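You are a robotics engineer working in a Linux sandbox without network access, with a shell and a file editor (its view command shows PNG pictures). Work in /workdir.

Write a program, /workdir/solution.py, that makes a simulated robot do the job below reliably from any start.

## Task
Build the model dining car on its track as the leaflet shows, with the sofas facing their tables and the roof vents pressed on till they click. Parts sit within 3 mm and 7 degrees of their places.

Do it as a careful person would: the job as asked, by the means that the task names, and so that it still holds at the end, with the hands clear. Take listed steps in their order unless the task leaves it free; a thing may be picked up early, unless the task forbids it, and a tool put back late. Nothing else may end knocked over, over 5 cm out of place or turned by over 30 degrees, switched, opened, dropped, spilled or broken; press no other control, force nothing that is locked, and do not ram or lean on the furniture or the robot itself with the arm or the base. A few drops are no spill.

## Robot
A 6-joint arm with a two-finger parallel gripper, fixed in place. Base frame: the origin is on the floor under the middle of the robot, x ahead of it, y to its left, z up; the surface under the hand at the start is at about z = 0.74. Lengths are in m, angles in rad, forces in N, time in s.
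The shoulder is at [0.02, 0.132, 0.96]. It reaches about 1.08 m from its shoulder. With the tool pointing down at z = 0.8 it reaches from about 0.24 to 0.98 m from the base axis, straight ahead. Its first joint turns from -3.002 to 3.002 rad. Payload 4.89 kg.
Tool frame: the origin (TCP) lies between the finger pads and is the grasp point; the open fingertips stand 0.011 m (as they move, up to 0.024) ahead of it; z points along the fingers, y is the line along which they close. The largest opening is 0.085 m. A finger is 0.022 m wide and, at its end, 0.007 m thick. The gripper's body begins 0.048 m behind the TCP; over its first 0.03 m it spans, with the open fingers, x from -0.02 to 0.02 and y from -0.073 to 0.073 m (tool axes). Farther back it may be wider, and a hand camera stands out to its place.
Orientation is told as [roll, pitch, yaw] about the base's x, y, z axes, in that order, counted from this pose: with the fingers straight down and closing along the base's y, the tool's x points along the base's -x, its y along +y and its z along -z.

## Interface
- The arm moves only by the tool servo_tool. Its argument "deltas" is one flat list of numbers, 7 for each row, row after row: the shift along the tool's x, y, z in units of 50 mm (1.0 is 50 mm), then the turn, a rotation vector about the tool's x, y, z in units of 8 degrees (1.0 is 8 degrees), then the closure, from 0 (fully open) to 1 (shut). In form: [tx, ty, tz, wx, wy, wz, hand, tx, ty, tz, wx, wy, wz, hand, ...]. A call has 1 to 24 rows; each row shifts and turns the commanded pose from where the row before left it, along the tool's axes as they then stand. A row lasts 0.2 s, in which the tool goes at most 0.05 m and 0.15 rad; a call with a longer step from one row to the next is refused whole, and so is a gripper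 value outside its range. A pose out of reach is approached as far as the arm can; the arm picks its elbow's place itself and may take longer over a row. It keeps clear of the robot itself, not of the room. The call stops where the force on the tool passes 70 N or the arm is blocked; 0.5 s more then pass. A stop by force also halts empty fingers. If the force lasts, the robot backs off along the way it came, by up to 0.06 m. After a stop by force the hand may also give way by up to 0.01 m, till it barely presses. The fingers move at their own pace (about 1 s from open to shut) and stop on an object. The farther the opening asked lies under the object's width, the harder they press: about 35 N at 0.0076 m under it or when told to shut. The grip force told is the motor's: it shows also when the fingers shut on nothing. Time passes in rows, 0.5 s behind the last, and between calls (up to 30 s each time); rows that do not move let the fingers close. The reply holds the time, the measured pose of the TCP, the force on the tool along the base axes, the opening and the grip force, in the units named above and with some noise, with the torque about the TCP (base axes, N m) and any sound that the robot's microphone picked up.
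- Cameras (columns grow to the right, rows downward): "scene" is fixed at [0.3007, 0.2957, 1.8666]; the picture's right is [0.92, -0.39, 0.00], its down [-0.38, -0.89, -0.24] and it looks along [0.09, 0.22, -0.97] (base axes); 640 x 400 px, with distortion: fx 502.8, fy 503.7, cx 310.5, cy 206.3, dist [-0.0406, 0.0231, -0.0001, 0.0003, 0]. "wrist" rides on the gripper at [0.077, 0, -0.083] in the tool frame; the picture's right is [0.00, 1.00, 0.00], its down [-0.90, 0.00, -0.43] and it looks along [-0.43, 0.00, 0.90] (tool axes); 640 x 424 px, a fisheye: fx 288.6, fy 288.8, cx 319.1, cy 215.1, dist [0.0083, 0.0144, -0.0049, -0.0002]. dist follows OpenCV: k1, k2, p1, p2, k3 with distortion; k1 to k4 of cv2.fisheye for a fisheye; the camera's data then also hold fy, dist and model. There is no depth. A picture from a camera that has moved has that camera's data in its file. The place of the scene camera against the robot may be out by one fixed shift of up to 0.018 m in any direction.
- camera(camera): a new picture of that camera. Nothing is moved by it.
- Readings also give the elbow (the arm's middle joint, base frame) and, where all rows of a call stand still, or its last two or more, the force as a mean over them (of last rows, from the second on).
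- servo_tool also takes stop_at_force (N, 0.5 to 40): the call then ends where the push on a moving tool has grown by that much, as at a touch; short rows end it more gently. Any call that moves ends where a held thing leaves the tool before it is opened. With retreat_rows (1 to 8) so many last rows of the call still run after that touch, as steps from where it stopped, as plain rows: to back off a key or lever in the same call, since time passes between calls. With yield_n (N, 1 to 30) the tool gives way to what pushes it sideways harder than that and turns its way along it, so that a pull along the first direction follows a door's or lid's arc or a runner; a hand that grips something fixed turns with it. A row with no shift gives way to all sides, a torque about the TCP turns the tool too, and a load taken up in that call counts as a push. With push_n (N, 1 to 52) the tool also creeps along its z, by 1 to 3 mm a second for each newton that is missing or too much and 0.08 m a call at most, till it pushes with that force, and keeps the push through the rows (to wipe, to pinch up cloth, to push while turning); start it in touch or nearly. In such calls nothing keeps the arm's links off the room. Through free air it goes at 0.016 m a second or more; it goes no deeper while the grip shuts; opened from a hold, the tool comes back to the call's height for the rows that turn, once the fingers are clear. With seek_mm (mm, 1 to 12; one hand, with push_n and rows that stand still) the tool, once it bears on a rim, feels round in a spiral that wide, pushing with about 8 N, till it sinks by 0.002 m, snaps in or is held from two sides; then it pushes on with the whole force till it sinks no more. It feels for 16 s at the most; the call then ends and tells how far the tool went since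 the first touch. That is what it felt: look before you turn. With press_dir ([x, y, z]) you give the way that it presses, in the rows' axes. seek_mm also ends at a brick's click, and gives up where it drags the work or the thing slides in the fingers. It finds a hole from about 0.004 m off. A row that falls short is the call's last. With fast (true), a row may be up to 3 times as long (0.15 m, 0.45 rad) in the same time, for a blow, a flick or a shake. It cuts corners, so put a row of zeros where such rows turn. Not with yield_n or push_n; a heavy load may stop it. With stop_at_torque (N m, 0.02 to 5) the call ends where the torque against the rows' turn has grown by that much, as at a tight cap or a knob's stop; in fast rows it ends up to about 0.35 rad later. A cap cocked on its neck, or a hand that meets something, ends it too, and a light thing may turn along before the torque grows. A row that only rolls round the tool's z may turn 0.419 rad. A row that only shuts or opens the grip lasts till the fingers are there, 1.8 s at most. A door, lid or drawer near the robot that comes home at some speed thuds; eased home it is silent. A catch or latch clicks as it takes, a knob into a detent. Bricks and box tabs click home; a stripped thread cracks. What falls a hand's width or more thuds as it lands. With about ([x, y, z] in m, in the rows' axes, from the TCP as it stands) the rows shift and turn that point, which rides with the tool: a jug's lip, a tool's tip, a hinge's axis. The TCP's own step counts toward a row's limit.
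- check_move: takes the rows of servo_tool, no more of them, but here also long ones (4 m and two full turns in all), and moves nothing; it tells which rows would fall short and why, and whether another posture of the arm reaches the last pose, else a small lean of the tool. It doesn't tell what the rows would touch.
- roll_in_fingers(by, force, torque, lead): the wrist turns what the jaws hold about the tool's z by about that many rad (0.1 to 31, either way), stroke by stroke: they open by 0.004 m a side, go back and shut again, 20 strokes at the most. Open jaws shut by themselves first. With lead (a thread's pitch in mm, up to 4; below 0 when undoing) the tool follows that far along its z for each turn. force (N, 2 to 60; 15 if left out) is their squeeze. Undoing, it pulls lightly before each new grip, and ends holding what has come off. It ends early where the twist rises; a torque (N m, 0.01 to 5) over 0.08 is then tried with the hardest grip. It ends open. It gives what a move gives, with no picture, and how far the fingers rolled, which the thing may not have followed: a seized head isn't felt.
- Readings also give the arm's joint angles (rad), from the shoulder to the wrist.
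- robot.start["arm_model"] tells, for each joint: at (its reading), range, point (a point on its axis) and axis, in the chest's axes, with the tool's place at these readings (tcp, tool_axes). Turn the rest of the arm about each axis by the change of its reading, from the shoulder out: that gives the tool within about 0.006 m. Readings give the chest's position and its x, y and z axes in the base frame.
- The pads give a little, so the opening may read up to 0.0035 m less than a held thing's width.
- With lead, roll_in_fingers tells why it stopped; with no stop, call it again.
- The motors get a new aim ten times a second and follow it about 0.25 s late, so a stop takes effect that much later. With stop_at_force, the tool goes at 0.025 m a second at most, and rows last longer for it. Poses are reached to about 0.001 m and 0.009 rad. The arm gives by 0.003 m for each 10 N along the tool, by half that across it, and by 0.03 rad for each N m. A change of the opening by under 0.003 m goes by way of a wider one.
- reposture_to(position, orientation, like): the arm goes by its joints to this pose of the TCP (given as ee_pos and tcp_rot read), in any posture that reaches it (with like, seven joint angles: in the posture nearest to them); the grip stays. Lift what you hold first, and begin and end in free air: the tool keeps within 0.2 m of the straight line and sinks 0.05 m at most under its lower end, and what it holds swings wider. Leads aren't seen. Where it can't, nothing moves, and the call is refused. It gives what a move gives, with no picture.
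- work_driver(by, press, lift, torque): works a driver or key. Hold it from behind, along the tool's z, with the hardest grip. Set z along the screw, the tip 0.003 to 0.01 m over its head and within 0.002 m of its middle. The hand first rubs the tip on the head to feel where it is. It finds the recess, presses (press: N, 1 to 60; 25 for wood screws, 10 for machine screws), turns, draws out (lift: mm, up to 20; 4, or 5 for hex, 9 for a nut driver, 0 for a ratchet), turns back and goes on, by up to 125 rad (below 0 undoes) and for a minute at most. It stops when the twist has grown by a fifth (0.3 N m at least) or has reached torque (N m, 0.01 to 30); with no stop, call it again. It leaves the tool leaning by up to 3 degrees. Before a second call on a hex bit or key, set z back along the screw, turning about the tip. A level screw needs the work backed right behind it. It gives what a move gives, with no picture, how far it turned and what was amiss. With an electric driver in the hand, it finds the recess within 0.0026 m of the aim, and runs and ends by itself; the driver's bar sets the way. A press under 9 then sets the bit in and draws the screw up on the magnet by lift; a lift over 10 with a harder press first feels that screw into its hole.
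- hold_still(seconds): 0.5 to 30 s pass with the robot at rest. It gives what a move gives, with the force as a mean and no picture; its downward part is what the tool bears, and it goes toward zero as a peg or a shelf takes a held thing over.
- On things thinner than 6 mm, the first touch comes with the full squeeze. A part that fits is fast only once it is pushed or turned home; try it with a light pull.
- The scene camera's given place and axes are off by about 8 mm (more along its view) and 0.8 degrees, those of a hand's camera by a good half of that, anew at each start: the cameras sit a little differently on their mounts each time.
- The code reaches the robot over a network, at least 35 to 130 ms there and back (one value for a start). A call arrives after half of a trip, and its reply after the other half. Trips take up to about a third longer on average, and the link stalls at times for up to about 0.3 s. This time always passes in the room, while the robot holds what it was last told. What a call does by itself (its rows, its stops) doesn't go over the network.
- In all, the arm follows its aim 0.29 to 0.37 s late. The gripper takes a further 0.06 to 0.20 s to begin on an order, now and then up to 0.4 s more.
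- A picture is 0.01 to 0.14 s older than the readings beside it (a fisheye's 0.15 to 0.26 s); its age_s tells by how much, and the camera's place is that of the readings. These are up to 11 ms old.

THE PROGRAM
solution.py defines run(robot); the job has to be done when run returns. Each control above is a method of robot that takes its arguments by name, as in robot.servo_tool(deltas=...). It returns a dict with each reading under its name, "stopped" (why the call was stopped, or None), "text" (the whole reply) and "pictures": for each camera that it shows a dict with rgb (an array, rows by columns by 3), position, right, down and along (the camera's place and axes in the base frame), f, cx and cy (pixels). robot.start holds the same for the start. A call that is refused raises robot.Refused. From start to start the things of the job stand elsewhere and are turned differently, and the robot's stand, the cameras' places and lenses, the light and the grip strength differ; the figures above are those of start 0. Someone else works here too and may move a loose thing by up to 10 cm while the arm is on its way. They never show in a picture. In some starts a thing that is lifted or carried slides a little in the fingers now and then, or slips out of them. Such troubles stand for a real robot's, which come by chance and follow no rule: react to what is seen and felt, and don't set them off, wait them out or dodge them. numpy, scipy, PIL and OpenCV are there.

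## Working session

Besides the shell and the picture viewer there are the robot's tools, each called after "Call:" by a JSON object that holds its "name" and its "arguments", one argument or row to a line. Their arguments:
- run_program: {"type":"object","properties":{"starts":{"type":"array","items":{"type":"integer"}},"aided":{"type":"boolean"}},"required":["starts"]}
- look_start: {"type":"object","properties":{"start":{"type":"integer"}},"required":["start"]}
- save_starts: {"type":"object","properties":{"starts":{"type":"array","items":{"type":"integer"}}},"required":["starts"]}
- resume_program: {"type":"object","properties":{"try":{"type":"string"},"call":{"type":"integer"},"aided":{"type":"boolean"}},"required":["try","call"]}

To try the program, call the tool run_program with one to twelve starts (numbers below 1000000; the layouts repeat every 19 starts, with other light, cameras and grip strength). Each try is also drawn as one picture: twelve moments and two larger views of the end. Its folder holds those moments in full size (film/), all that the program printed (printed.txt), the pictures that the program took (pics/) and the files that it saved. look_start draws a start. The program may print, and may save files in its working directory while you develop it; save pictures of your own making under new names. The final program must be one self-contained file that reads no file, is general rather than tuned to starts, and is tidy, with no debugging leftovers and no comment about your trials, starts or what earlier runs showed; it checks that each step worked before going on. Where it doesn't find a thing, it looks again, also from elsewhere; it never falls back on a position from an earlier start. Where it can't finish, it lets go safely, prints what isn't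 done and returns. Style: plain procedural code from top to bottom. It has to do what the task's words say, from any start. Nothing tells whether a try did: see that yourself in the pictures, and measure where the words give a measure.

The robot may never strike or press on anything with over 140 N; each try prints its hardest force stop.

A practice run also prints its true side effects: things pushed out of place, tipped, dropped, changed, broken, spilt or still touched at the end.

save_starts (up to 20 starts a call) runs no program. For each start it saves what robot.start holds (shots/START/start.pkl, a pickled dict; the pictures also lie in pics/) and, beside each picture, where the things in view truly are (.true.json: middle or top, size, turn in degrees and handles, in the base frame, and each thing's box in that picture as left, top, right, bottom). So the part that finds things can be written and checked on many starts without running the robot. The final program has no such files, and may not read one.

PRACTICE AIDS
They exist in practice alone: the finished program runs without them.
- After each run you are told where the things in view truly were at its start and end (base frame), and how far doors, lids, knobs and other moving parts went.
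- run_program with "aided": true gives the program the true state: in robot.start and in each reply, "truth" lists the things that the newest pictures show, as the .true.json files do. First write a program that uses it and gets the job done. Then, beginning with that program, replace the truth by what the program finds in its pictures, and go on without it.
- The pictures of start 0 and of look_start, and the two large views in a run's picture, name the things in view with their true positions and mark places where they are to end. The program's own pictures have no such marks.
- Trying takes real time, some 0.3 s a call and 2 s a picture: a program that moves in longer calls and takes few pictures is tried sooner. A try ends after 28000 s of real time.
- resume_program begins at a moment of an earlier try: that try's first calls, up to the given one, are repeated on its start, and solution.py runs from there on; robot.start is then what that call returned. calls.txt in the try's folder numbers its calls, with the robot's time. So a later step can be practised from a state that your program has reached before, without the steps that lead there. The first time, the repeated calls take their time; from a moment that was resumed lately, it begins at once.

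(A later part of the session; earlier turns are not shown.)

```bash
cd /workdir/dev/src; cat f_build.py y_main.py z_debug.py
```

```text
# ---------------------------------------------------------------- setting a part in its place

# The leaflet's steps: each part with its place on the track (x, y, height over the table, yaw).
STEPS = [
    ('bogie', (PIN_X, 0, 21, 0)), ('bogie', (-PIN_X, 0, 21, 0)),
    ('floor', (0, 0, 43, 0)),
    ('counter', (0, 0, 53, 0)), ('table', (72, 0, 53, 0)), ('table', (-72, 0, 53, 0)),
    ('sofa', (46, 0, 53, 0)), ('sofa', (98, 0, 53, np.pi)),
    ('sofa', (-46, 0, 53, np.pi)), ('sofa', (-98, 0, 53, 0)),
    ('end', (ROD_X, 0, 53, np.pi)), ('end', (-ROD_X, 0, 53, 0)),
    ('wall', (0, SLOT_Y, 53, 0)), ('wall', (0, -SLOT_Y, 53, 0)),
    ('roof', (0, 0, 103, 0)),
    ('vent', (ROD_X, 0, 118, 0)), ('vent', (-ROD_X, 0, 118, 0))]

# The height over its seat at which a part first meets its guides, and how far out these are.
GUIDES = dict(bogie=(8, 15), floor=(8.5, 112), counter=(5.2, 15), table=(5.2, 15), sofa=(5.2, 15),
              end=(73.2, 15), wall=(50, 131), roof=(23.2, 137), vent=(8.2, 0))


def between(right, left, z):
    return at(*(right[:2] + left[:2]) / 2, z, heading(right - left))


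def seat_of(cell, kind, place):
    """Where the part goes, reckoned from the parts that carry it as they were last seen."""
    x, y, z, yaw = place
    if kind == 'bogie':
        return cell['track']['pose'] @ at(*place)
    if kind == 'floor':
        return between(*(bogie['pose'][:3, 3] for bogie in things_of(cell, 'bogie', True)), cell['table'] + z)
    if kind == 'wall':
        right, left = (end['pose'] for end in things_of(cell, 'end', True))
        return between(apply(right, (SLOT_X, -y, 0)), apply(left, (SLOT_X, y, 0)), cell['table'] + z)
    return things_of(cell, 'floor', True)[0]['pose'] @ at(x, y, z - 43, yaw)


def in_seat(thing, seat):
    span = GUIDES[thing['kind']][1]
    return thing['pose'][2, 2] > 0.996 and any(
        max(offset(pose, seat, span)) < 2.3 for pose in twins_of(thing['kind'], thing['pose']))


def measure_car(cell, picture):
    """Measure anew the parts of the car that carry others: they shift a little within their play."""
    for kind in ('bogie', 'floor', 'end'):
        for thing in things_of(cell, kind, True):
            if apart(thing['pose'], picture['tool']) < SHAPES[kind]['radius'] + 95:
                pose, quality = refit(cell, picture, thing)
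                if quality > 0.6:
                    thing['pose'] = pose


def measure_ends(cell):
    """Look down on each end of the car, to see where the slots for the walls and the rods for the roof are."""
    for end in things_of(cell, 'end', True):
        if picture := look_from(cell, [end['pose'] @ tool_pose((0, 0, 115), yaw) for yaw in (np.pi, 0)]):
            measure_car(cell, picture)


def measure_in_hand(cell, picture):
    """See how the held part sits in the fingers; it may have slid down on the way."""
    held, tool = cell['held'], picture['tool']
    fits = []
    for slide in (0,) if held['kind'] == 'wall' else (0, 2, 4, 6, 9, 12):
        held['pose'] = tool @ at(z=slide) @ held['in hand']
        spread = (0.3, 0.2, 1, 0.001, 0.01, 0.002) if slide else (0.3, 0.2, 0.05, 0.001, 0.002, 0.002)
        held['pose'], quality = fit_edges(cell, [picture], held, spread, (3, 2, 1.5), tool)
        fits.append((quality + 4 * colour_overlap(cell, picture, held) + 0.2 * (slide == 0), quality, held['pose']))
    _, quality, held['pose'] = max(fits, key=lambda fit: fit[0])
    if quality < 0.2:
        raise Mishap('it sits askew in the fingers')
    held['in hand'] = inverse(tool) @ held['pose']


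def level_wall(cell, seat, top):
    """Bear the held wall on both ends, just inside their slots: that levels it and tells how low it hangs."""
    held = cell['held']
    inward = (things_of(cell, 'floor', True)[0]['pose'][:2, 3] - seat[:2, 3]) / 4
    move_to(cell, at(*inward, top + 10) @ seat @ inverse(held['in hand']), step=5)
    if move_up(cell, -18, step=1, stop_at_force=2.5):
        raise Mishap('it did not come to bear on the ends')
    held['in hand'] = inverse(cell['tool']) @ at(z=seat[2, 3] + top - held['pose'][2, 3]) @ held['pose']
    move_up(cell, 4)


def lower(cell, seat, entry):
    """Let the held part down by feel; returns how high over its seat it came to bear."""
    held, stops = cell['held'], 0
    follow(cell, [cell['aim']], rest=4)
    free, free_moment = cell['force'], cell['moment']
    height = held['pose'][2, 3] - seat[2, 3]
    while height > -4:
        entering = height > entry - 4.5
        drop, step = (height + 5, 0.8) if height < 13 else (4, 1) if entering else (min(height - 9, 20), 3)
        stops += not move_up(cell, -drop, step, rest=5, stop_at_force=3)
        height, push = held['pose'][2, 3] - seat[2, 3], cell['force'] - free
        # A wall that catches at one end would only pivot in the fingers, under very little force.
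        twist = abs((cell['moment'] - free_moment) @ seat[:3, 1])
        caught = held['kind'] == 'wall' and entering and 0.13 * push[2] + twist > 0.12
        if caught or stops > 2 or stops and (height < 0.8 or height > entry - 1.5):
            break
        if np.linalg.norm(push[:2]) > 1:
            move_to(cell, at(*0.2 * push[:2]) @ cell['aim'])
    return height


def clicked(cell):
    return 'snap' in cell['sounds'] or 'click' in cell['sounds']


def press_home(cell):
    """Press the held vent down on its rod till it clicks."""
    for force in (6, 12, 18):
        if not clicked(cell):
            follow(cell, [cell['aim']], rest=9, push_n=force)
            cell['aim'] = cell['tool']
    return clicked(cell)


def insert(cell, kind, place):
    """Carry the held part to its place and set it in, trying a little aside where it catches."""
    held, (entry, span) = cell['held'], GUIDES[kind]
    travel(cell, at(z=entry + 12) @ seat_of(cell, kind, place) @ inverse(held['in hand']))
    for x, y in ((0, 0), (0, 0), (0.8, 0), (-0.8, 0), (0, 0.7), (0, -0.7), (1.5, 0), (-1.5, 0)):
        picture = photograph(cell)
        measure_in_hand(cell, picture)
        measure_car(cell, picture)
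        seat = seat_of(cell, kind, place) @ at(x, y)
        if kind == 'wall':
            level_wall(cell, seat, entry)
        hover = at(z=entry + (2 if kind == 'wall' else 4)) @ seat @ inverse(held['in hand'])
        move_to(cell, hover, step=5)
        settle(cell, hover, 0.75 + span / 300, span)
        cell['sounds'] = ''
        height = lower(cell, seat, entry)
        if press_home(cell) if kind == 'vent' and height < entry - 2 else abs(height) < 3.3:
            return
        move_up(cell, entry + 13 - (held['pose'][2, 3] - seat[2, 3]), step=5)
    raise Mishap('it would not go in')


def sits_well(cell, thing, place):
    """Check in a picture that the part that has just been let go sits in its place."""
    picture = photograph(cell)
    measure_car(cell, picture)
    thing['pose'] = seat = seat_of(cell, thing['kind'], place)
    thing['pose'], quality = refit(cell, picture, thing)
    return quality > 0.5 and colour_share(cell, picture, thing)[1] > 0.25 and in_seat(thing, seat)


def try_part(cell, kind, place):
    """One try at a step; returns the part once it is seen in its seat, or None if it was only laid down better."""
    if cell['held']:
        set_down(cell)
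    if kind in ('wall', 'roof'):
        measure_ends(cell)
    seat = seat_of(cell, kind, place)
    thing = find_part(cell, kind, seat)
    if in_seat(thing, seat):
        return thing
    grip = choose_grip(cell, thing, seat)
    if not grip:
        drag_clear(cell, thing)
        return None
    pick_up(cell, thing, grip)
    draw_out(cell)
    if grip['rest'] is not None:
        set_down(cell)
        return None
    insert(cell, kind, place)
    let_go(cell)
    if kind == 'vent' or sits_well(cell, thing, place):
        return thing
    lose(cell, thing)
    raise Mishap('it does not seem to sit right')


def install(cell, kind, place):
    """Carry out one step of the leaflet, trying again where something goes wrong."""
    cell['failed poses'] = []
    for tries in range(14):
        cell['tries'] = tries
        try:
            if thing := try_part(cell, kind, place):
                thing.update(pose=seat_of(cell, kind, place), placed=True)
                return
        except (Mishap, cell['robot'].Refused) as trouble:
            print(f'The {kind}: {trouble}.')
    raise Unfinished(f'the {kind} could not be put in its place')


# ---------------------------------------------------------------- the job

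def survey(cell):
    """Find the track, calibrate the camera on it, and find the parts."""
    cell['track'] = find_track(cell)
    calibrate(cell)
    cell['things'] = [cell['track']]
    search_table(cell, NEEDED)
    cell['table edges'] = ConvexHull(obstacle_points(cell)[1:, :2]).equations
    if not things_of(cell, 'rack'):
        raise Mishap('the rack with the walls was not found')
    stand = things_of(cell, 'rack')[0]
    stand = look_at(cell, stand) or stand
    cell['things'] += [dict(stand, kind='wall', pose=stand['pose'] @ at(0, RACK_Y * side, RACK_Z)) for side in BOTH]
    stand.update(kind='empty_rack', placed=True)


def prepare(cell):
    for _ in range(3):
        try:
            return survey(cell)
        except (Mishap, cell['robot'].Refused) as trouble:
            print(f'While looking round: {trouble}.')
    raise Unfinished('the table could not be surveyed')


def clear_away(cell):
    """Lay down what the hand still holds, and lift the hand clear."""
    for _ in range(2):
        try:
            if cell['held']:
                set_down(cell)
            move_up(cell, max(cell['table'] + 260 - cell['tool'][2, 3], 0), step=25)
            return
        except (Mishap, cell['robot'].Refused) as trouble:
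            print(f'While clearing away: {trouble}.')


def run(robot):
    cell = {'robot': robot, 'things': [], 'held': None, 'lost': None, 'closure': 0.0, 'sounds': '', 'table': 740.0,
            'table tone': np.array([-0.2, -0.35, 4.4]), 'camera fix': np.eye(4), 'reading offset': np.zeros(3)}
    note_reading(cell, robot.start)
    cell['mount'] = inverse(cell['tool']) @ given_pose(robot.start['pictures']['wrist'])
    done = 0
    try:
        prepare(cell)
        for kind, place in STEPS:
            install(cell, kind, place)
            done += 1
        print('The dining car is built.')
    except Unfinished as trouble:
        print(f'Not finished: {trouble}. Not in place:', ', '.join(kind for kind, _ in STEPS[done:]))
    clear_away(cell)



# ================= dev hooks (not in the final program)
import pickle as _pk, time as _tm, traceback as _tb
np.set_printoptions(precision=2, suppress=True, linewidth=220)
_D = dict(n=0, calls=0, t0=_tm.time(), truth=None, cell=None, clock=0, step=-1)
_NAME = dict(floor='carriage floor', sofa='model sofa', table='model table', counter='model counter', end='carriage end', wall='window wall', roof='carriage roof', vent='roof vent')
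def _xya(p): return np.array([p[0, 3], p[1, 3], p[2, 3], np.degrees(heading(p[:3, 0]))])
def _v6(p): return np.r_[p[:3, 3], turn_of(p) * 1000]
_F = open('log.txt', 'w')
def LOG(*a): print('[%d %.0fs]' % (_D['calls'], _D['clock']), *a, flush=True, file=_F)
def _state(cell): return {k: v for k, v in cell.items() if k != 'robot'}
def REPORT(cell):
    LOG('fix', _v6(cell['camera fix']), cell['reading offset'], cell['mount'][:3, 3], 'table %.2f' % cell['table'], 'real %.0f' % (_tm.time() - _D['t0']))
    for t in sorted(cell['things'], key=lambda t: t['kind']): print('   ', t['kind'], _xya(t['pose']), '%.2f' % t.get('score', 0), t['placed'], file=_F)
class _Robot:
    def __init__(s, r): s.r = r; s.start = r.start; s.Refused = r.Refused
    def __getattr__(s, n):
        f = getattr(s.r, n)
        def g(**k):
            try: q = f(**k)
            except s.Refused as e:
                LOG('REFUSED', e); _D['calls'] += 1; raise
            _D['calls'] += 1; _D['clock'] = q.get('clock', _D['clock'])
            if q.get('truth'): _D['truth'] = q['truth']
            if n != 'camera':
                if q.get('stopped') and (_D.get('seat') is None or 'as was asked' not in q['stopped']): LOG('STOPPED', q['stopped'], q['wrist_force'])
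                if q.get('heard'): LOG('SOUND', q.get('heard'))
            return q
        return g
_note = note_reading
def note_reading(cell, reply): _D['cell'] = cell; _note(cell, reply)
_prep = prepare_picture
def prepare_picture(cell, shot):
    _D['n'] += 1; s = dict(shot); s['rgb'] = cv2.imencode('.png', shot['rgb'])[1]
    _pk.dump(dict(shot=s, cell=_state(cell), truth=_D['truth'], calls=_D['calls']), open('p%03d.pkl' % _D['n'], 'wb'))
    return _prep(cell, shot)
_upd = update_things
def update_things(cell, picture):
    b = {id(t): t for t in cell['things']}; t0 = _tm.time(); _upd(cell, picture); a = {id(t): t for t in cell['things']}
    f = lambda t: '%s(%.0f,%.0f,%.0f|%.2f)' % (t['kind'], *_xya(t['pose'])[[0, 1, 3]], t.get('score', 0))
    LOG('p%03d' % _D['n'], _xya(cell['tool']).round(), '%.1fs' % (_tm.time() - t0), *['+' + f(t) for i, t in a.items() if i not in b], *['-' + f(t) for i, t in b.items() if i not in a])
_run = run
RESUME = None
DROPS = None
def run(robot):
    robot = _Robot(robot)
    _D['rng'] = np.random.default_rng(int(robot.start['pictures']['wrist']['rgb'].sum()) if 'wrist' in (robot.start.get('pictures') or {}) else 1)
    _D['drops'] = list(DROPS(_D['rng'])) if DROPS else []
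    if _D['drops']: LOG('test drops at steps', _D['drops'])
    try:
        if RESUME is None: return _run(robot)
        import base64, zlib
        d = _pk.loads(zlib.decompress(base64.b64decode(RESUME))); cell = d['cell']; cell['robot'] = robot; _D.update(cell=cell, calls=d['calls'], n=d['n'])
        try:
            for kind, place in STEPS[_done(cell):]: install(cell, kind, place)
            print('The dining car is built.')
        except Unfinished as e: print('Not finished', e)
        clear_away(cell)
    except Exception: LOG('CRASH', _tb.format_exc()); raise
    finally: REPORT(_D['cell'])
def _done(c): return sum(t['placed'] and t['kind'] in GUIDES for t in c['things'])
def _wrap(name, before=None, after=None):
    f = globals()[name]
    def g(cell, *a, **k):
        b = before(cell, *a) if before else None
        r = f(cell, *a, **k)
        if after: after(cell, r, b, *a)
        return r
    globals()[name] = g
def _near(t):
    return min([x for x in _D['truth'] or [] if x['name'] == _NAME.get(t['kind'], t['kind'])], key=lambda x: np.linalg.norm(np.array(x['centre']) * 1000 - t['pose'][:3, 3]), default=None)
def _truth(t):
    x = _near(t)
    if not x: return ''
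    k = SHAPES[t['kind']]['corners']; mid = apply(t['pose'], (k.min(0) + k.max(0)) / 2)
    return 'TRUE d %s yaw %s tilt %s' % ((np.array(x['centre']) * 1000 - mid).round(1), x['yaw'], x['tilt'])
def _tilt(p): return 'tilt %.0f' % np.degrees(np.arccos(np.clip(p[2, 2], -1, 1)))
def _bi(c, k, p):
    i = _D['step'] = _done(c); LOG('===== step', i, k, p, 'real %.0f' % (_tm.time() - _D['t0']))
    _pk.dump(dict(cell=_state(c), calls=_D['calls'], n=_D['n']), open('s%02d.pkl' % i, 'wb'))
_wrap('install', _bi)
_try = try_part
def try_part(cell, kind, place):
    _D['seat'] = None; _D['all'] = False; _D['tries'] = _D.get('tries', 0) + 1
    _pk.dump(dict(cell=_state(cell), calls=_D['calls'], n=_D['n']), open('t%02d.pkl' % _D['tries'], 'wb'))
    try: return _try(cell, kind, place)
    except Mishap as e: LOG('MISHAP', kind, e, '(next t%02d)' % (_D['tries'] + 1), 'tool', _xya(cell['tool']), 'line', [f.name for f in _tb.extract_tb(e.__traceback__)][2:]); raise
_wrap('prepare', None, lambda c, r, b: REPORT(c))
_wrap('find_part', None, lambda c, t, b, *a: LOG('found', t['kind'], _xya(t['pose']), _tilt(t['pose']), _truth(t)))
_wrap('locate', lambda c, *a: (_tm.time(), _D['n']), lambda c, t, b, k, p: LOG('LOCATE p%03d-%03d %.0fs' % (b[1] + 1, _D['n'], _tm.time() - b[0]), _xya(p), '->', (_xya(t['pose']), _tilt(t['pose']), t['score'], _truth(t)) if t else None))
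_wrap('best_grip', lambda c, *a: _tm.time(), lambda c, r, b, g: g and not (c['held'] and c['held']['kind'] == 'wall') and LOG('grip of %d' % len(g), '%.1fs' % (_tm.time() - b), None if r is None else ('SHIFT' if r['rest'] is not None else 'SCOOP' if len(r['way']) > 1 else 'fit', np.degrees(yaw_and_tilt(r['pose'] @ r['way'][0])).round().tolist(), r['width'], r['opening'], r['tool'][:3, 3], 'cost %.1f' % r['cost'], 'stretch %.0f' % stretch(r['pose'] @ r['way'][0]))))
_wrap('set_down', lambda c: c['held'], lambda c, r, t: LOG('set down', _xya(t['pose']), _tilt(t['pose']), 'track', apply(inverse(c['track']['pose']), t['pose'][:3, 3])))
_wrap('pick_up', None, lambda c, r, b, t, g: LOG('pick p%03d' % _D['n'], 'gap %.1f' % c['gap'], 'F', c['force'], _v6(t['in hand'] @ g['tool']), _truth(t)))
def _am(c, r, b, p):
    t = c['held']; d = _v6(t['in hand'] @ inverse(b))
    x = _near(t); k = SHAPES[t['kind']]['corners']; mid = apply(t['pose'], (k.min(0) + k.max(0)) / 2)
    LOG('in hand p%03d' % _D['n'], d, 'gap %.1f' % c['gap'], 'SLID' if abs(d[2]) > 1 else '', 'TRUE d %s tilt %s' % (p['tool'][:3, :3].T @ (np.array(x['centre']) * 1000 - mid), x['tilt']) if x else '')
_wrap('measure_in_hand', lambda c, p: c['held']['in hand'], _am)
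_wrap('measure_car', lambda c, p: [(t, t['pose']) for t in c['things']], lambda c, r, b, p: LOG('car p%03d' % _D['n'], *['%s %s' % (t['kind'], _v6(inverse(q) @ t['pose'])[[0, 1, 5]]) for t, q in b if t['pose'] is not q]))
def _bw(c, seat, top): _D['seat'] = seat; return c['held']['in hand']
def _aw(c, r, b, *a): _D['seat'] = None; LOG('level wall', _v6(c['held']['in hand'] @ inverse(b)))
_wrap('level_wall', _bw, _aw)
def _bl(c, seat, e): _D['seat'] = _D['last seat'] = seat; LOG('hover', _v6(inverse(seat) @ c['held']['pose']), _truth(c['held']))
def _al(c, r, b, *a): _D['seat'] = None; LOG('lower ->', '%.2f' % r)
_wrap('lower', _bl, _al)
_wrap('press_home', lambda c: _D.update(seat=_D['last seat']), lambda c, r, b: _al(c, r, b))
def _af(c, r, b, *a):
    s = _D.get('seat')
    if s is not None and c['held']: LOG('    ', _v6(inverse(s) @ c['held']['pose']), 'F', s[:3, :3].T @ c['force'], 'M', s[:3, :3].T @ c['moment'], '' if r else 'stop')
_wrap('follow', None, _af)
def _as(c, r, b, t, place):
    LOG('CHECK p%03d' % _D['n'], t['kind'], r, 'vs seat', _v6(inverse(seat_of(c, t['kind'], place)) @ t['pose'])[[0, 1, 5]], _truth(t))
_wrap('sits_well', None, _as)
_wrap('draw_out', lambda c: c['held']['pose'], lambda c, r, b: apart(b, c['held']['pose']) > 2 and LOG('DRAWN OUT', c['held']['pose'][:3, 3] - b[:3, 3]))
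_wrap('ways_out', None, lambda c, r, b, *a: LOG('way out', r[0]))
def _ad(c, r, b, t): _D['all'] = False; LOG('DRAGGED', t['kind'], _xya(t['pose']), '->', _xya(c['lost']), '%.0fs' % (_tm.time() - b))
_wrap('drag_clear', lambda c, t: _D.update(all=True) or _tm.time(), _ad)
_wrap('follow', None, lambda c, r, b, *a: _D.get('all') and LOG('  at', _xya(c['tool']), np.degrees(yaw_and_tilt(c['tool'])).round(), 'F', c['force'], 'gap %.1f' % c['gap'], r))
_wrap('pick_up', lambda c, t, g: _D.update(all=t['kind'] == 'wall' and t['pose'][2, 2] < 0.9), lambda c, *a: _D.update(all=False))
_insert = insert
def insert(cell, kind, place):
    if _D['step'] in _D['drops']:
        _D['drops'].remove(_D['step']); rows = int(_D['rng'].integers(5, 15))
        goal = at(z=GUIDES[kind][0] + 12) @ seat_of(cell, kind, place) @ inverse(cell['held']['in hand'])
        real = follow
        def partial(cell, poses, **k):
            globals()['follow'] = real
            real(cell, poses[:min(rows, len(poses) - 1)], rest=0)
            LOG('TEST DROP', kind, _xya(cell['held']['pose']), 'track', apply(inverse(cell['track']['pose']), cell['held']['pose'][:3, 3]))
            set_opening(cell, cell['gap'] + 12); set_opening(cell, 0); raise Mishap('test drop failed')
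        globals()['follow'] = partial
        travel(cell, goal)
    return _insert(cell, kind, place)
```

```bash
cd /workdir/dev/src; cat b_vision.py d_survey.py
```

```text
# ---------------------------------------------------------------- pictures

# Colour, then log(red / green), log(blue / green) and log(brightness), all against the table's.
PALETTE = np.array([
    (GREEN, 0.0, 0.0, 0.0), (GREEN, 0.03, 0.0, -0.7),
    (DARK, 0.23, 0.29, -0.5), (DARK, 0.2, 0.22, -1.0), (DARK, 0.1, 0.06, -1.6),
    (GREY, 0.23, 0.24, 0.05), (WHITE, 0.25, 0.19, 0.6),
    (TAN, 0.45, -0.05, 0.25), (TAN, 0.46, -0.13, -0.15),
    (BROWN, 0.48, 0.07, -0.45), (BROWN, 0.4, 0.16, -0.15), (BROWN, 0.45, -0.25, -1.1),
    (BLUE, -0.05, 0.63, -0.4), (BLUE, -0.24, 0.55, -1.0), (BLUE, 0.03, 0.5, 0.0),
    (PURPLE, 0.72, 0.78, -0.7), (PURPLE, 0.45, 0.54, 0.0), (PURPLE, 0.56, 0.57, -1.3),
    (BRASS, 0.45, -0.5, 0.2), (BRASS, 0.42, -0.85, -0.6),
    (RED, 1.25, 0.1, -0.6), (RED, 0.85, 0.12, -0.1)])


def colour_labels(cell, image):
    logs = np.log(cv2.GaussianBlur(image, (0, 0), 0.7) + 4)
    tones = np.dstack([logs[..., 0] - logs[..., 1], logs[..., 2] - logs[..., 1], logs.mean(2)])
    greenish = (tones[..., 0] < -0.08) & (tones[..., 1] < -0.2) & (image[..., 1] > 55)
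    if greenish.mean() > 0.03:
        cell['table tone'] = np.median(tones[greenish], axis=0)
    tones = (tones - cell['table tone']) * (1, 1, 0.3)
    samples = PALETTE[:, 1:] * (1, 1, 0.3)
    nearest = ((samples ** 2).sum(1) - 2 * tones @ samples.T).argmin(2)
    return PALETTE[nearest, 0].astype(np.uint8)


def given_pose(shot):
    pose = at(*np.array(shot['position']) * 1000)
    pose[:3, :3] = Rotation.from_matrix(np.array([shot['right'], shot['down'], shot['along']]).T).as_matrix()
    return pose


def prepare_picture(cell, shot):
    """A hand camera's picture with its colour labels; what the hand covers is HIDDEN."""
    image, given = shot['rgb'].astype(np.float32), given_pose(shot)
    picture = dict(image=image, given=given, tool=given @ inverse(cell['mount']), hand=hand_solids(cell['gap'])[:7],
                   focal=np.array([shot['f'], shot['fy']]), centre=np.array([shot['cx'], shot['cy']]),
                   dist=shot['dist'], labels=colour_labels(cell, image))
    rows, columns = np.indices(image.shape[:2])
    hidden = (np.hypot(columns - shot['cx'], rows - shot['cy']) > 1.08 * shot['f']).astype(np.uint8)
    for part in picture['hand']:
        outline = np.linspace(part['ends'][:, 0], part['ends'][:, 1], 6).reshape(-1, 3)
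        pixels = project(cell, picture, apply(picture['tool'], outline))
        cv2.fillConvexPoly(hidden, cv2.convexHull(pixels.astype(np.int32)), 1)
    picture['labels'][cv2.dilate(hidden, np.ones((5, 5))) > 0] = HIDDEN
    return picture


def camera_pose(cell, picture):
    return picture['given'] @ cell['camera fix']


def fisheye(picture, points):
    off_axis = np.hypot(points[:, 0], points[:, 1]) + 1e-9
    angle = np.arctan2(off_axis, points[:, 2])
    bent = angle * np.polyval([*picture['dist'][3::-1], 1], np.minimum(angle, 1.5) ** 2)
    return points[:, :2] * (bent / off_axis)[:, None] * picture['focal'] + picture['centre']


def project(cell, picture, points):
    return fisheye(picture, apply(inverse(camera_pose(cell, picture)), points))


def plan_view(cell, picture, low, high, z, step):
    """The picture's labels on the level plane at z, between two corners."""
    x, y = np.meshgrid(np.arange(low[0], high[0], step), np.arange(low[1], high[1], step))
    pixels = project(cell, picture, np.c_[x.ravel(), y.ravel(), np.full(x.size, z)])
    return cv2.remap(picture['labels'], pixels.reshape(*x.shape, 2).astype(np.float32), None,
                     cv2.INTER_NEAREST, borderValue=HIDDEN)


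# ---------------------------------------------------------------- finding things by their outlines

def match_outline(cell, picture, kind, poses, reach):
    """Slide each pose level by up to reach till its outline covers the part's colours best.

    Returns (overlap, share of table around it, pose) for each pose, the best first.
    """
    model = SHAPES[kind]
    eye = camera_pose(cell, picture)[:3, 3]
    z = apply(poses[0], model['corners'])[:, 2].min() + 10
    step = 0.5 + model['radius'] / 80
    outlines = []
    for pose in poses:
        rays = [apply(pose, part['corners']) - eye for part in model['outline']]
        outlines.append([eye[:2] + ray[:, :2] * (z - eye[2]) / np.minimum(ray[:, 2:], -30) for ray in rays])
    extent = np.vstack([points for outline in outlines for points in outline])
    low, high = extent.min(0) - 9 * step, extent.max(0) + 9 * step
    if (high - low).max() > 700 * step:
        return []
    labels = plan_view(cell, picture, low - reach, high + reach, z, step)
    own, table, seen = (layer.astype(np.float32) for layer in
                        (np.isin(labels, model['colours']), labels == GREEN, labels != HIDDEN))
    matches = []
    for pose, outline in zip(poses, outlines):
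        inside = np.zeros(((high - low) / step).astype(int)[::-1], np.float32)
        for points in outline:
            cv2.fillConvexPoly(inside, cv2.convexHull(((points - low) / step * 8).astype(np.int32)), 1, shift=3)
        ring = cv2.dilate(inside, np.ones((15, 15))) - inside
        covered, area, spill = (cv2.matchTemplate(layer, mask, cv2.TM_CCORR)
                                for layer, mask in ((own, inside), (seen, inside), (own, ring)))
        overlap = covered / (area + spill + 0.25 * (inside.sum() - area) + 1)
        row, column = np.unravel_index(overlap.argmax(), overlap.shape)
        around = np.s_[row:row + ring.shape[0], column:column + ring.shape[1]]
        on_table = (table[around] * ring).sum() / ((seen[around] * ring).sum() + 1)
        matches.append((overlap[row, column], on_table, at(column * step - reach, row * step - reach) @ pose))
    return sorted(matches, key=lambda match: -match[0])


def colour_blobs(cell, picture, kind):
    """Where on the table the picture shows about enough of the part's main colour."""
    model = SHAPES[kind]
    eye = camera_pose(cell, picture)[:3, 3]
    span = 1.7 * (eye[2] - cell['table'])
    step = span / 300
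    labels = plan_view(cell, picture, eye - span, eye + span, cell['table'] + min(model['height'] / 2, 25), step)
    mask = np.isin(labels, model['main']).astype(np.uint8)
    join = int(model['radius'] / 12 / step) * 2 + 1
    mask = cv2.morphologyEx(cv2.morphologyEx(mask, cv2.MORPH_CLOSE, np.ones((join, join))),
                            cv2.MORPH_OPEN, np.ones((join + 2, join + 2)))
    _, blobs, stats, centres = cv2.connectedComponentsWithStats(mask)
    footprint = np.prod(np.ptp(model['corners'][:, :2], axis=0)) / step ** 2
    rim = cv2.dilate(blobs.astype(np.uint16), np.ones((9, 9))) * (mask == 0)
    beside_table = (np.bincount(rim[labels == GREEN], minlength=len(stats))
                    > 0.2 * np.bincount(rim[labels != HIDDEN], minlength=len(stats)))
    sized = (stats[:, 4] > 0.25 * footprint) & (stats[:, 4] < 5 * footprint)
    return eye[:2] - span + centres[1:][(sized & beside_table)[1:]] * step


# ---------------------------------------------------------------- measuring things by their edges

def visible_edges(solids, eye):
    """Points about 2.5 pixels apart on the edges that show from eye, their directions and weights.

    The edges of the grey steel rails are left out: their glints would mislead.
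    """
    ends, normals = (np.vstack([part[key] for part in solids if part['colour'] != GREY])
                     for key in ('ends', 'normals'))
    facing = np.einsum('ekj,ej->ek', normals, eye - ends[:, 0]) > 0
    sharp = (normals[:, 0] * normals[:, 1]).sum(1) < 0.5
    ends = ends[(facing[:, 0] != facing[:, 1]) | (facing.all(1) & sharp)]
    lengths = np.linalg.norm(ends[:, 1] - ends[:, 0], axis=1)
    counts = (115 * lengths / np.linalg.norm(ends.mean(1) - eye, axis=1) + 0.7).astype(int)
    edge = np.repeat(np.arange(len(ends)), counts)
    share = (np.arange(len(edge)) - (np.cumsum(counts) - counts)[edge] + 0.5) / counts[edge]
    points = ends[edge, 0] + share[:, None] * (ends[edge, 1] - ends[edge, 0])
    along = (ends[edge, 1] - ends[edge, 0]) / lengths[edge, None]
    aside = np.cross(points - eye, along) * 0.0003
    (depth_a, colour_a, normal_a), (depth_b, colour_b, normal_b) = (
        cast(solids, eye, points - eye + aside * s) for s in BOTH)
    depth_a, depth_b = np.minimum(depth_a, 9), np.minimum(depth_b, 9)
    plain = (colour_a == colour_b) & ((normal_a * normal_b).sum(1) > 0.6) & (abs(depth_a - depth_b) < 0.02)
    shows = (np.maximum(depth_a, depth_b) > 0.995) & ~plain
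    return points[shows], along[shows], np.where(colour_a == colour_b, 0.5, 1.0)[shows]


def unobstructed(cell, picture, thing, points):
    """Which points the hand and the other things leave in view."""
    eye = camera_pose(cell, picture)[:3, 3]
    clear = np.ones(len(points), bool)
    others = [(SHAPES[other['kind']]['solids'], other['pose']) for other in cell['things'] if other is not thing]
    for solids, pose in [(picture['hand'], picture['tool']), *others]:
        origin = apply(inverse(pose), eye)
        rays = apply(inverse(pose), points) - origin
        corners = np.vstack([part['corners'] for part in solids])
        with np.errstate(divide='ignore', invalid='ignore'):
            slabs = np.sort([(corners.min(0) - origin) / rays, (corners.max(0) - origin) / rays], axis=0)
        close = clear & (slabs[0].max(1) < np.minimum(slabs[1].min(1), 1))
        if close.any():
            clear[close] = cast(solids, origin, rays[close])[0] > 0.995
    return clear


def find_edges(cell, picture, thing, pose, reach):
    """For points on the thing's edges, the edge that the picture shows within reach pixels."""
    eye = camera_pose(cell, picture)[:3, 3]
    points, along, weights = visible_edges(SHAPES[thing['kind']]['solids'], apply(inverse(pose), eye))
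    pixels = project(cell, picture, apply(pose, points))
    use = ((pixels > 5) & (pixels < np.array(picture['labels'].shape[::-1]) - 6)).all(1)
    use &= np.linalg.norm((pixels - picture['centre']) / picture['focal'], axis=1) < 1.02
    use[use] = unobstructed(cell, picture, thing, apply(pose, points[use]))
    if use.sum() < 8:
        return None
    points, pixels, weights = points[use], pixels[use], weights[use]
    tangents = project(cell, picture, apply(pose, points + 0.05 * along[use])) - pixels
    tangents /= np.linalg.norm(tangents, axis=1, keepdims=True)
    normals = tangents[:, ::-1] * (-1, 1)
    offsets = np.arange(-reach - 1.5, reach + 1.6, 0.5)
    lines = pixels[:, None] + offsets[:, None] * normals[:, None]
    profile = sum(cv2.remap(picture['image'], (lines + s * tangents[:, None]).astype(np.float32), None,
                            cv2.INTER_CUBIC) for s in (-1, 0, 1)) / 3
    slope = np.linalg.norm(profile[:, 3:] - profile[:, :-3], axis=2)
    offsets = offsets[1:-4] + 0.75
    before, here, after = slope[:, :-2], slope[:, 1:-1], slope[:, 2:]
    merit = ((here > before) & (here >= after)) * np.sqrt(here) * np.exp(-0.5 * (offsets / reach) ** 2)
    best = np.arange(len(points)), merit.argmax(1)
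    found = offsets[best[1]] + 0.25 * (before - after)[best] / np.minimum((before + after - 2 * here)[best], -1e-3)
    strength = np.clip((here[best] - 4) / 20, 0, 1) * (merit[best] > 0)
    return dict(picture=picture, points=points, normals=normals, weights=weights * strength,
                targets=pixels + np.clip(found, -2 * reach, 2 * reach)[:, None] * normals)


def edge_errors(cell, edges, pose, frame):
    """Pixel errors, and how they change as the thing moves in frame and as the camera fix does."""
    picture = edges['picture']
    camera = camera_pose(cell, picture)
    seen = apply(inverse(camera) @ pose, edges['points'])
    errors, *nudged = (((fisheye(picture, seen + nudge) - edges['targets']) * edges['normals']).sum(1)
                       for nudge in np.vstack([np.zeros(3), 0.01 * np.eye(3)]))
    gradient = (np.array(nudged) - errors).T / 0.01
    framed = gradient @ camera[:3, :3].T @ frame[:3, :3]
    levers = apply(inverse(frame) @ pose, edges['points'])
    return errors, np.hstack([framed, np.cross(levers, framed), -gradient, -np.cross(seen, gradient)])


def adjust_pose(cell, edge_sets, pose, frame, spread, moved, scale):
    """Move the pose, and with twelve spreads the camera fix too, onto the edges found."""
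    stiffness = 1 / (np.array(spread) + 1e-7) ** 2
    strength = np.concatenate([edges['weights'] for edges in edge_sets])
    for _ in range(2):
        errors, slopes = map(np.concatenate, zip(*(edge_errors(cell, edges, pose, frame) for edges in edge_sets)))
        slopes, change = slopes[:, :len(spread)], np.zeros(len(spread))
        for widen in (4, 2, 1, 1, 1):
            weighted = slopes.T * strength / (1 + ((errors + slopes @ change) / (scale * widen)) ** 2)
            change = -np.linalg.solve(weighted @ slopes + np.diag(stiffness), weighted @ errors + stiffness * moved)
        pose = frame @ rigid(change[:3], change[3:6]) @ inverse(frame) @ pose
        if len(spread) > 6:
            cell['camera fix'] = cell['camera fix'] @ rigid(change[6:9], change[9:])
        moved = moved + change
    on_edge = np.minimum(4 * strength, 1) * (abs(errors + slopes @ change) < 0.7)
    return pose, moved, on_edge.mean()


def fit_edges(cell, pictures, thing, spread, reaches=(3, 2, 1.5), frame=None):
    """The thing's pose that fits its edges best, and the share of its edges that then show.

    spread tells how far it may shift and turn along the axes of frame; these are the
    base's axes at the thing's own origin unless given.
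    """
    pose, moved, quality = thing['pose'], np.zeros(len(spread)), 0.0
    frame = at(*pose[:3, 3]) if frame is None else frame
    for reach in reaches:
        edge_sets = [edges for picture in pictures if (edges := find_edges(cell, picture, thing, pose, reach))]
        if not edge_sets:
            return thing['pose'], 0.0
        pose, moved, quality = adjust_pose(cell, edge_sets, pose, frame, spread, moved, max(0.3, reach / 5))
    return pose, quality


# ---------------------------------------------------------------- keeping track of the things

LEVEL = (3, 3, 0, 0, 0, 0.1)
NEEDED = dict(floor=1, rack=1, roof=1, bogie=2, counter=1, table=2, sofa=4, end=2, vent=2)
STATIONS = [(0, -100), (0, 170), (-380, -40), (380, -40), (-330, 230), (330, 230)]


def things_of(cell, kind, placed=False):
    return [thing for thing in cell['things'] if thing['kind'] == kind and thing['placed'] == placed]


def apart(pose, other):
    return np.linalg.norm(pose[:2, 3] - other[:2, 3])


def stands_loose(cell, thing):
    return not thing['placed'] and thing['pose'][2, 2] > 0.9999 and abs(thing['pose'][2, 3] - cell['table']) < 0.5


def gap_between(thing, other):
    points = apply(thing['pose'], SHAPES[thing['kind']]['cloud'])
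    return distance_to(SHAPES[other['kind']]['solids'], other['pose'], points)


def collide(thing, other):
    return gap_between(thing, other) < (3 if other['kind'] == 'leaflet' else -3)


def refit(cell, picture, thing):
    """The pose of a thing that should be within a millimetre or so of its known one, and the fit's quality."""
    return fit_edges(cell, [picture], thing, (0.5, 0.5, 0, 0, 0, 0.5 / SHAPES[thing['kind']]['radius']))


def silhouette(cell, picture, thing, colours=None, margin=0):
    """The pixels that the thing covers, or only its solids of these colours."""
    mask = np.zeros(picture['labels'].shape, np.uint8)
    for part in SHAPES[thing['kind']]['solids']:
        if colours is None or part['colour'] in colours:
            for corners in part['triangles'] if len(part['triangles']) <= 44 else [part['corners']]:
                border = np.linspace(corners, np.roll(corners, 1, axis=0), 6).reshape(-1, 3)
                pixels = project(cell, picture, apply(thing['pose'], border))
                cv2.fillConvexPoly(mask, cv2.convexHull(pixels.round().astype(np.int32)), 1)
    return cv2.dilate(mask, None, iterations=margin) > 0


def colour_overlap(cell, picture, thing):
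    """How well the thing's silhouette and the patch of its colours there cover each other, from 0 to 1."""
    inside = silhouette(cell, picture, thing)
    around = (cv2.dilate(inside.astype(np.uint8), None, iterations=7) > 0) & ~inside
    own = np.isin(picture['labels'], SHAPES[thing['kind']]['colours'])
    return (own & inside).sum() / ((inside & (picture['labels'] != HIDDEN)).sum() + (own & around).sum() + 1)


def labels_at(cell, picture, thing, points):
    """The colours that the picture shows at these points of the thing; HIDDEN where they are not in view."""
    pixels = project(cell, picture, points)[None].astype(np.float32)
    labels = cv2.remap(picture['labels'], pixels, None, cv2.INTER_NEAREST, borderValue=HIDDEN)[0]
    return np.where(unobstructed(cell, picture, thing, points), labels, HIDDEN)


def colour_share(cell, picture, thing):
    """The share of the thing that is in view, and the share of that which has its colours."""
    model = SHAPES[thing['kind']]
    labels = labels_at(cell, picture, thing, apply(thing['pose'], model['cloud'][::len(model['cloud']) // 150 + 1]))
    return (labels != HIDDEN).mean(), np.isin(labels, model['colours']).sum() / max((labels != HIDDEN).sum(), 1)


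def identify(cell, picture, kind, x, y):
    """The thing of this kind that stands about there, if the picture shows one."""
    radius = SHAPES[kind]['radius']
    full_turn = dict(vent=0.1, sofa=2 * np.pi, end=2 * np.pi).get(kind, np.pi)
    poses = [at(x, y, cell['table'], yaw) for yaw in np.arange(0, full_turn, np.pi / 12)]
    matches = match_outline(cell, picture, kind, poses, 0.4 * radius + 4)
    options = []
    for overlap, _, pose in matches[:3]:
        if overlap > max(0.4, 0.85 * matches[0][0]):
            poses = [pose @ at(yaw=turn) for turn in np.radians([-6, -3, 0, 3, 6])]
            for overlap, on_table, pose in match_outline(cell, picture, kind, poses, 4 + radius / 6)[:1]:
                thing = dict(kind=kind, pose=pose, placed=False)
                thing['pose'], quality = fit_edges(cell, [picture], thing, LEVEL, (4, 2.5, 1.5))
                thing['score'] = overlap + quality
                if overlap > 0.55 and on_table > 0.45 and quality > 0.3 and thing['score'] + on_table > 2.05:
                    options.append(thing)
    return max(options, key=lambda thing: thing['score'], default=None)


def detect(cell, picture, kind):
    """The things of this kind that the picture shows standing on the table, the surest first."""
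    found = [identify(cell, picture, kind, x, y) for x, y in colour_blobs(cell, picture, kind)]
    return sorted(filter(None, found), key=lambda thing: -thing['score'])


def detect_leaflet(cell, picture):
    """The leaflet, which leans behind the track and faces it, if the picture shows it."""
    leaflet = dict(kind='leaflet', pose=cell['track']['pose'] @ at(y=260), placed=True)
    for turns, reach in ((np.arange(-40, 41, 5), 150), (np.arange(-6, 7), 40), (np.arange(-2, 2.1, 0.5), 12)):
        poses = [leaflet['pose'] @ at(yaw=turn) for turn in np.radians(turns)]
        matches = match_outline(cell, picture, 'leaflet', poses, reach)
        if not matches:
            return []
        leaflet['score'], _, leaflet['pose'] = matches[0]
    leaflet['pose'], quality = fit_edges(cell, [picture], leaflet, LEVEL, (6, 4, 2.5))
    return [leaflet] if leaflet['score'] > 0.68 and quality > 0.5 else []


def update_things(cell, picture):
    """Check the loose things that are in view, and add those that are new or were moved."""
    if not things_of(cell, 'leaflet', True):
        cell['things'] += detect_leaflet(cell, picture)
    eye = camera_pose(cell, picture)
    unexplained, doubtful = dict(picture, labels=picture['labels'].copy()), []
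    for thing in cell['things']:
        in_view, coloured = colour_share(cell, picture, thing)
        if in_view > 0.5 and stands_loose(cell, thing):
            pose, quality = fit_edges(cell, [picture], thing, LEVEL, (4, 2.5, 1.5))
            if quality < 0.4 or coloured < 0.5:
                doubtful.append((thing, coloured))
                continue
            if apart(eye, pose) < eye[2, 3] - cell['table']:
                thing['pose'] = pose
        if in_view:
            unexplained['labels'][silhouette(cell, picture, thing, margin=1)] = HIDDEN
    for thing, _ in doubtful:
        forget(cell, thing)
    for kind, count in NEEDED.items():
        if len(things_of(cell, kind, True)) == count or count == 1 and things_of(cell, kind):
            continue
        for thing in detect(cell, unexplained, kind)[:count]:
            surplus = sum(other['kind'] == kind for other in cell['things']) >= count
            if thing['score'] > 1.45 * surplus and not any(collide(thing, other) for other in cell['things']):
                cell['things'].append(thing)
    for thing, coloured in doubtful:
        replaced = any(other['kind'] == thing['kind'] and apart(other['pose'], thing['pose'])
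                       < SHAPES[thing['kind']]['radius'] for other in cell['things'])
        if coloured > 0.35 and not replaced:
            cell['things'].append(thing)


def overview(cell, point, turn=0.0):
    """Look down from high over the point, or from as near to it as the arm gets."""
    distance = np.hypot(*point[:2])
    views = [tool_pose((*point[:2] * np.clip(distance, 400, limit) / distance, cell['table'] + 305),
                       heading(point) + turn) for limit in (800, 700)]
    return look_from(cell, views)


def find_track(cell):
    """Go over the middle of the table and look for the track; its y axis points away from the robot."""
    picture = prepare_picture(cell, cell['robot'].start['pictures']['wrist'])
    for turn in (0, 0, 1.2, -1.2, 2.2, -2.2):
        low = cell['tool'][:2, 3] - 700
        green = np.argwhere(plan_view(cell, picture, low, low + 1400, cell['table'], 10) == GREEN)
        middle = low + 10 * np.median(green, axis=0)[::-1] if len(green) > 100 else cell['tool'][:2, 3]
        picture = overview(cell, middle, turn) or picture
        for track in detect(cell, picture, 'track')[:1]:
            if track['pose'][:2, 1] @ track['pose'][:2, 3] < 0:
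                track['pose'] = track['pose'] @ at(yaw=np.pi)
            return dict(track, placed=True)
    raise Unfinished('the track was not found')


def search_table(cell, wanted):
    """Look the table over, and again from other sides, till so many of each kind are known."""
    for turn, shift in ((0, 0), (1.3, 60), (-1.3, -60)):
        for x, y in STATIONS:
            if things_of(cell, 'leaflet', True) and all(len(things_of(cell, kind)) >= wanted[kind] for kind in wanted):
                return
            if picture := overview(cell, apply(cell['track']['pose'], (x + shift, y + shift, 0)), turn):
                update_things(cell, picture)


def sight_track(cell, picture):
    """The track's edges in a picture of the camera that is not yet calibrated, if they can be told."""
    for z in (0, 6, -6, 11, -11):
        poses = [cell['track']['pose'] @ at(z=z, yaw=yaw) for yaw in np.radians([-2, -1, 0, 1, 2])]
        for _, _, pose in match_outline(cell, picture, 'track', poses, 25)[:1]:
            pose, quality = fit_edges(cell, [picture], dict(cell['track'], pose=pose),
                                      (5, 5, 8, 0.02, 0.02, 0.05), (6, 4, 3, 2, 1.5))
            if quality > 0.65:
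                return find_edges(cell, picture, cell['track'], pose, 1.5)
    return None


def calibrate(cell):
    """Find how the hand camera sits on its mount, and the table's height, from views of the track."""
    track, pictures, tools = cell['track'], [], []
    for x, turn, tilt in ((0, 0, 0), (0, 0, 0.3), (0, 0, -0.5), (100, 1.4, 0), (-90, 2.6, 0),
                          (-100, -1.4, 0), (90, -2.6, 0)):
        point = apply(track['pose'], (x, 0, 20))
        if picture := look_from(cell, views_of(point, 105, [neutral_yaw(point) + turn], [tilt])):
            pictures.append(picture)
            tools.append(cell['tool'])
    edge_sets = [edges for picture in pictures if (edges := sight_track(cell, picture))]
    if len(edge_sets) < 3:
        raise Mishap('the hand camera could not be calibrated on the track')
    spread = (20, 20, 20, 0, 0, 0.1, 10, 10, 10, 0.03, 0.03, 0.03)
    for scale in (10, 2, 0.5):
        track['pose'], _, _ = adjust_pose(cell, edge_sets, track['pose'], track['pose'], spread, np.zeros(12), scale)
    track['pose'], quality = fit_edges(cell, pictures, track, spread, (3, 2, 1.5))
    if quality < 0.6:
        raise Mishap('the views of the track do not agree')
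    cell['table'] = track['pose'][2, 3]
    # The camera's given places also stand a little aside of the readings, the same way everywhere.
    gaps = np.concatenate([picture['given'][:3, 3] - tool[:3, 3] for picture, tool in zip(pictures, tools)])
    terms = np.vstack([np.c_[tool[:3, :3], np.eye(3)[:, :2]] for tool in tools])
    solution = np.linalg.lstsq(terms, gaps, rcond=None)[0]
    turns = [(inverse(tool) @ picture['given'])[:3, :3] for picture, tool in zip(pictures, tools)]
    cell['mount'] = rigid(solution[:3], Rotation.from_matrix(turns).mean().as_rotvec())
    cell['reading offset'] = cell['reading offset'] + np.append(solution[3:], 0)
```

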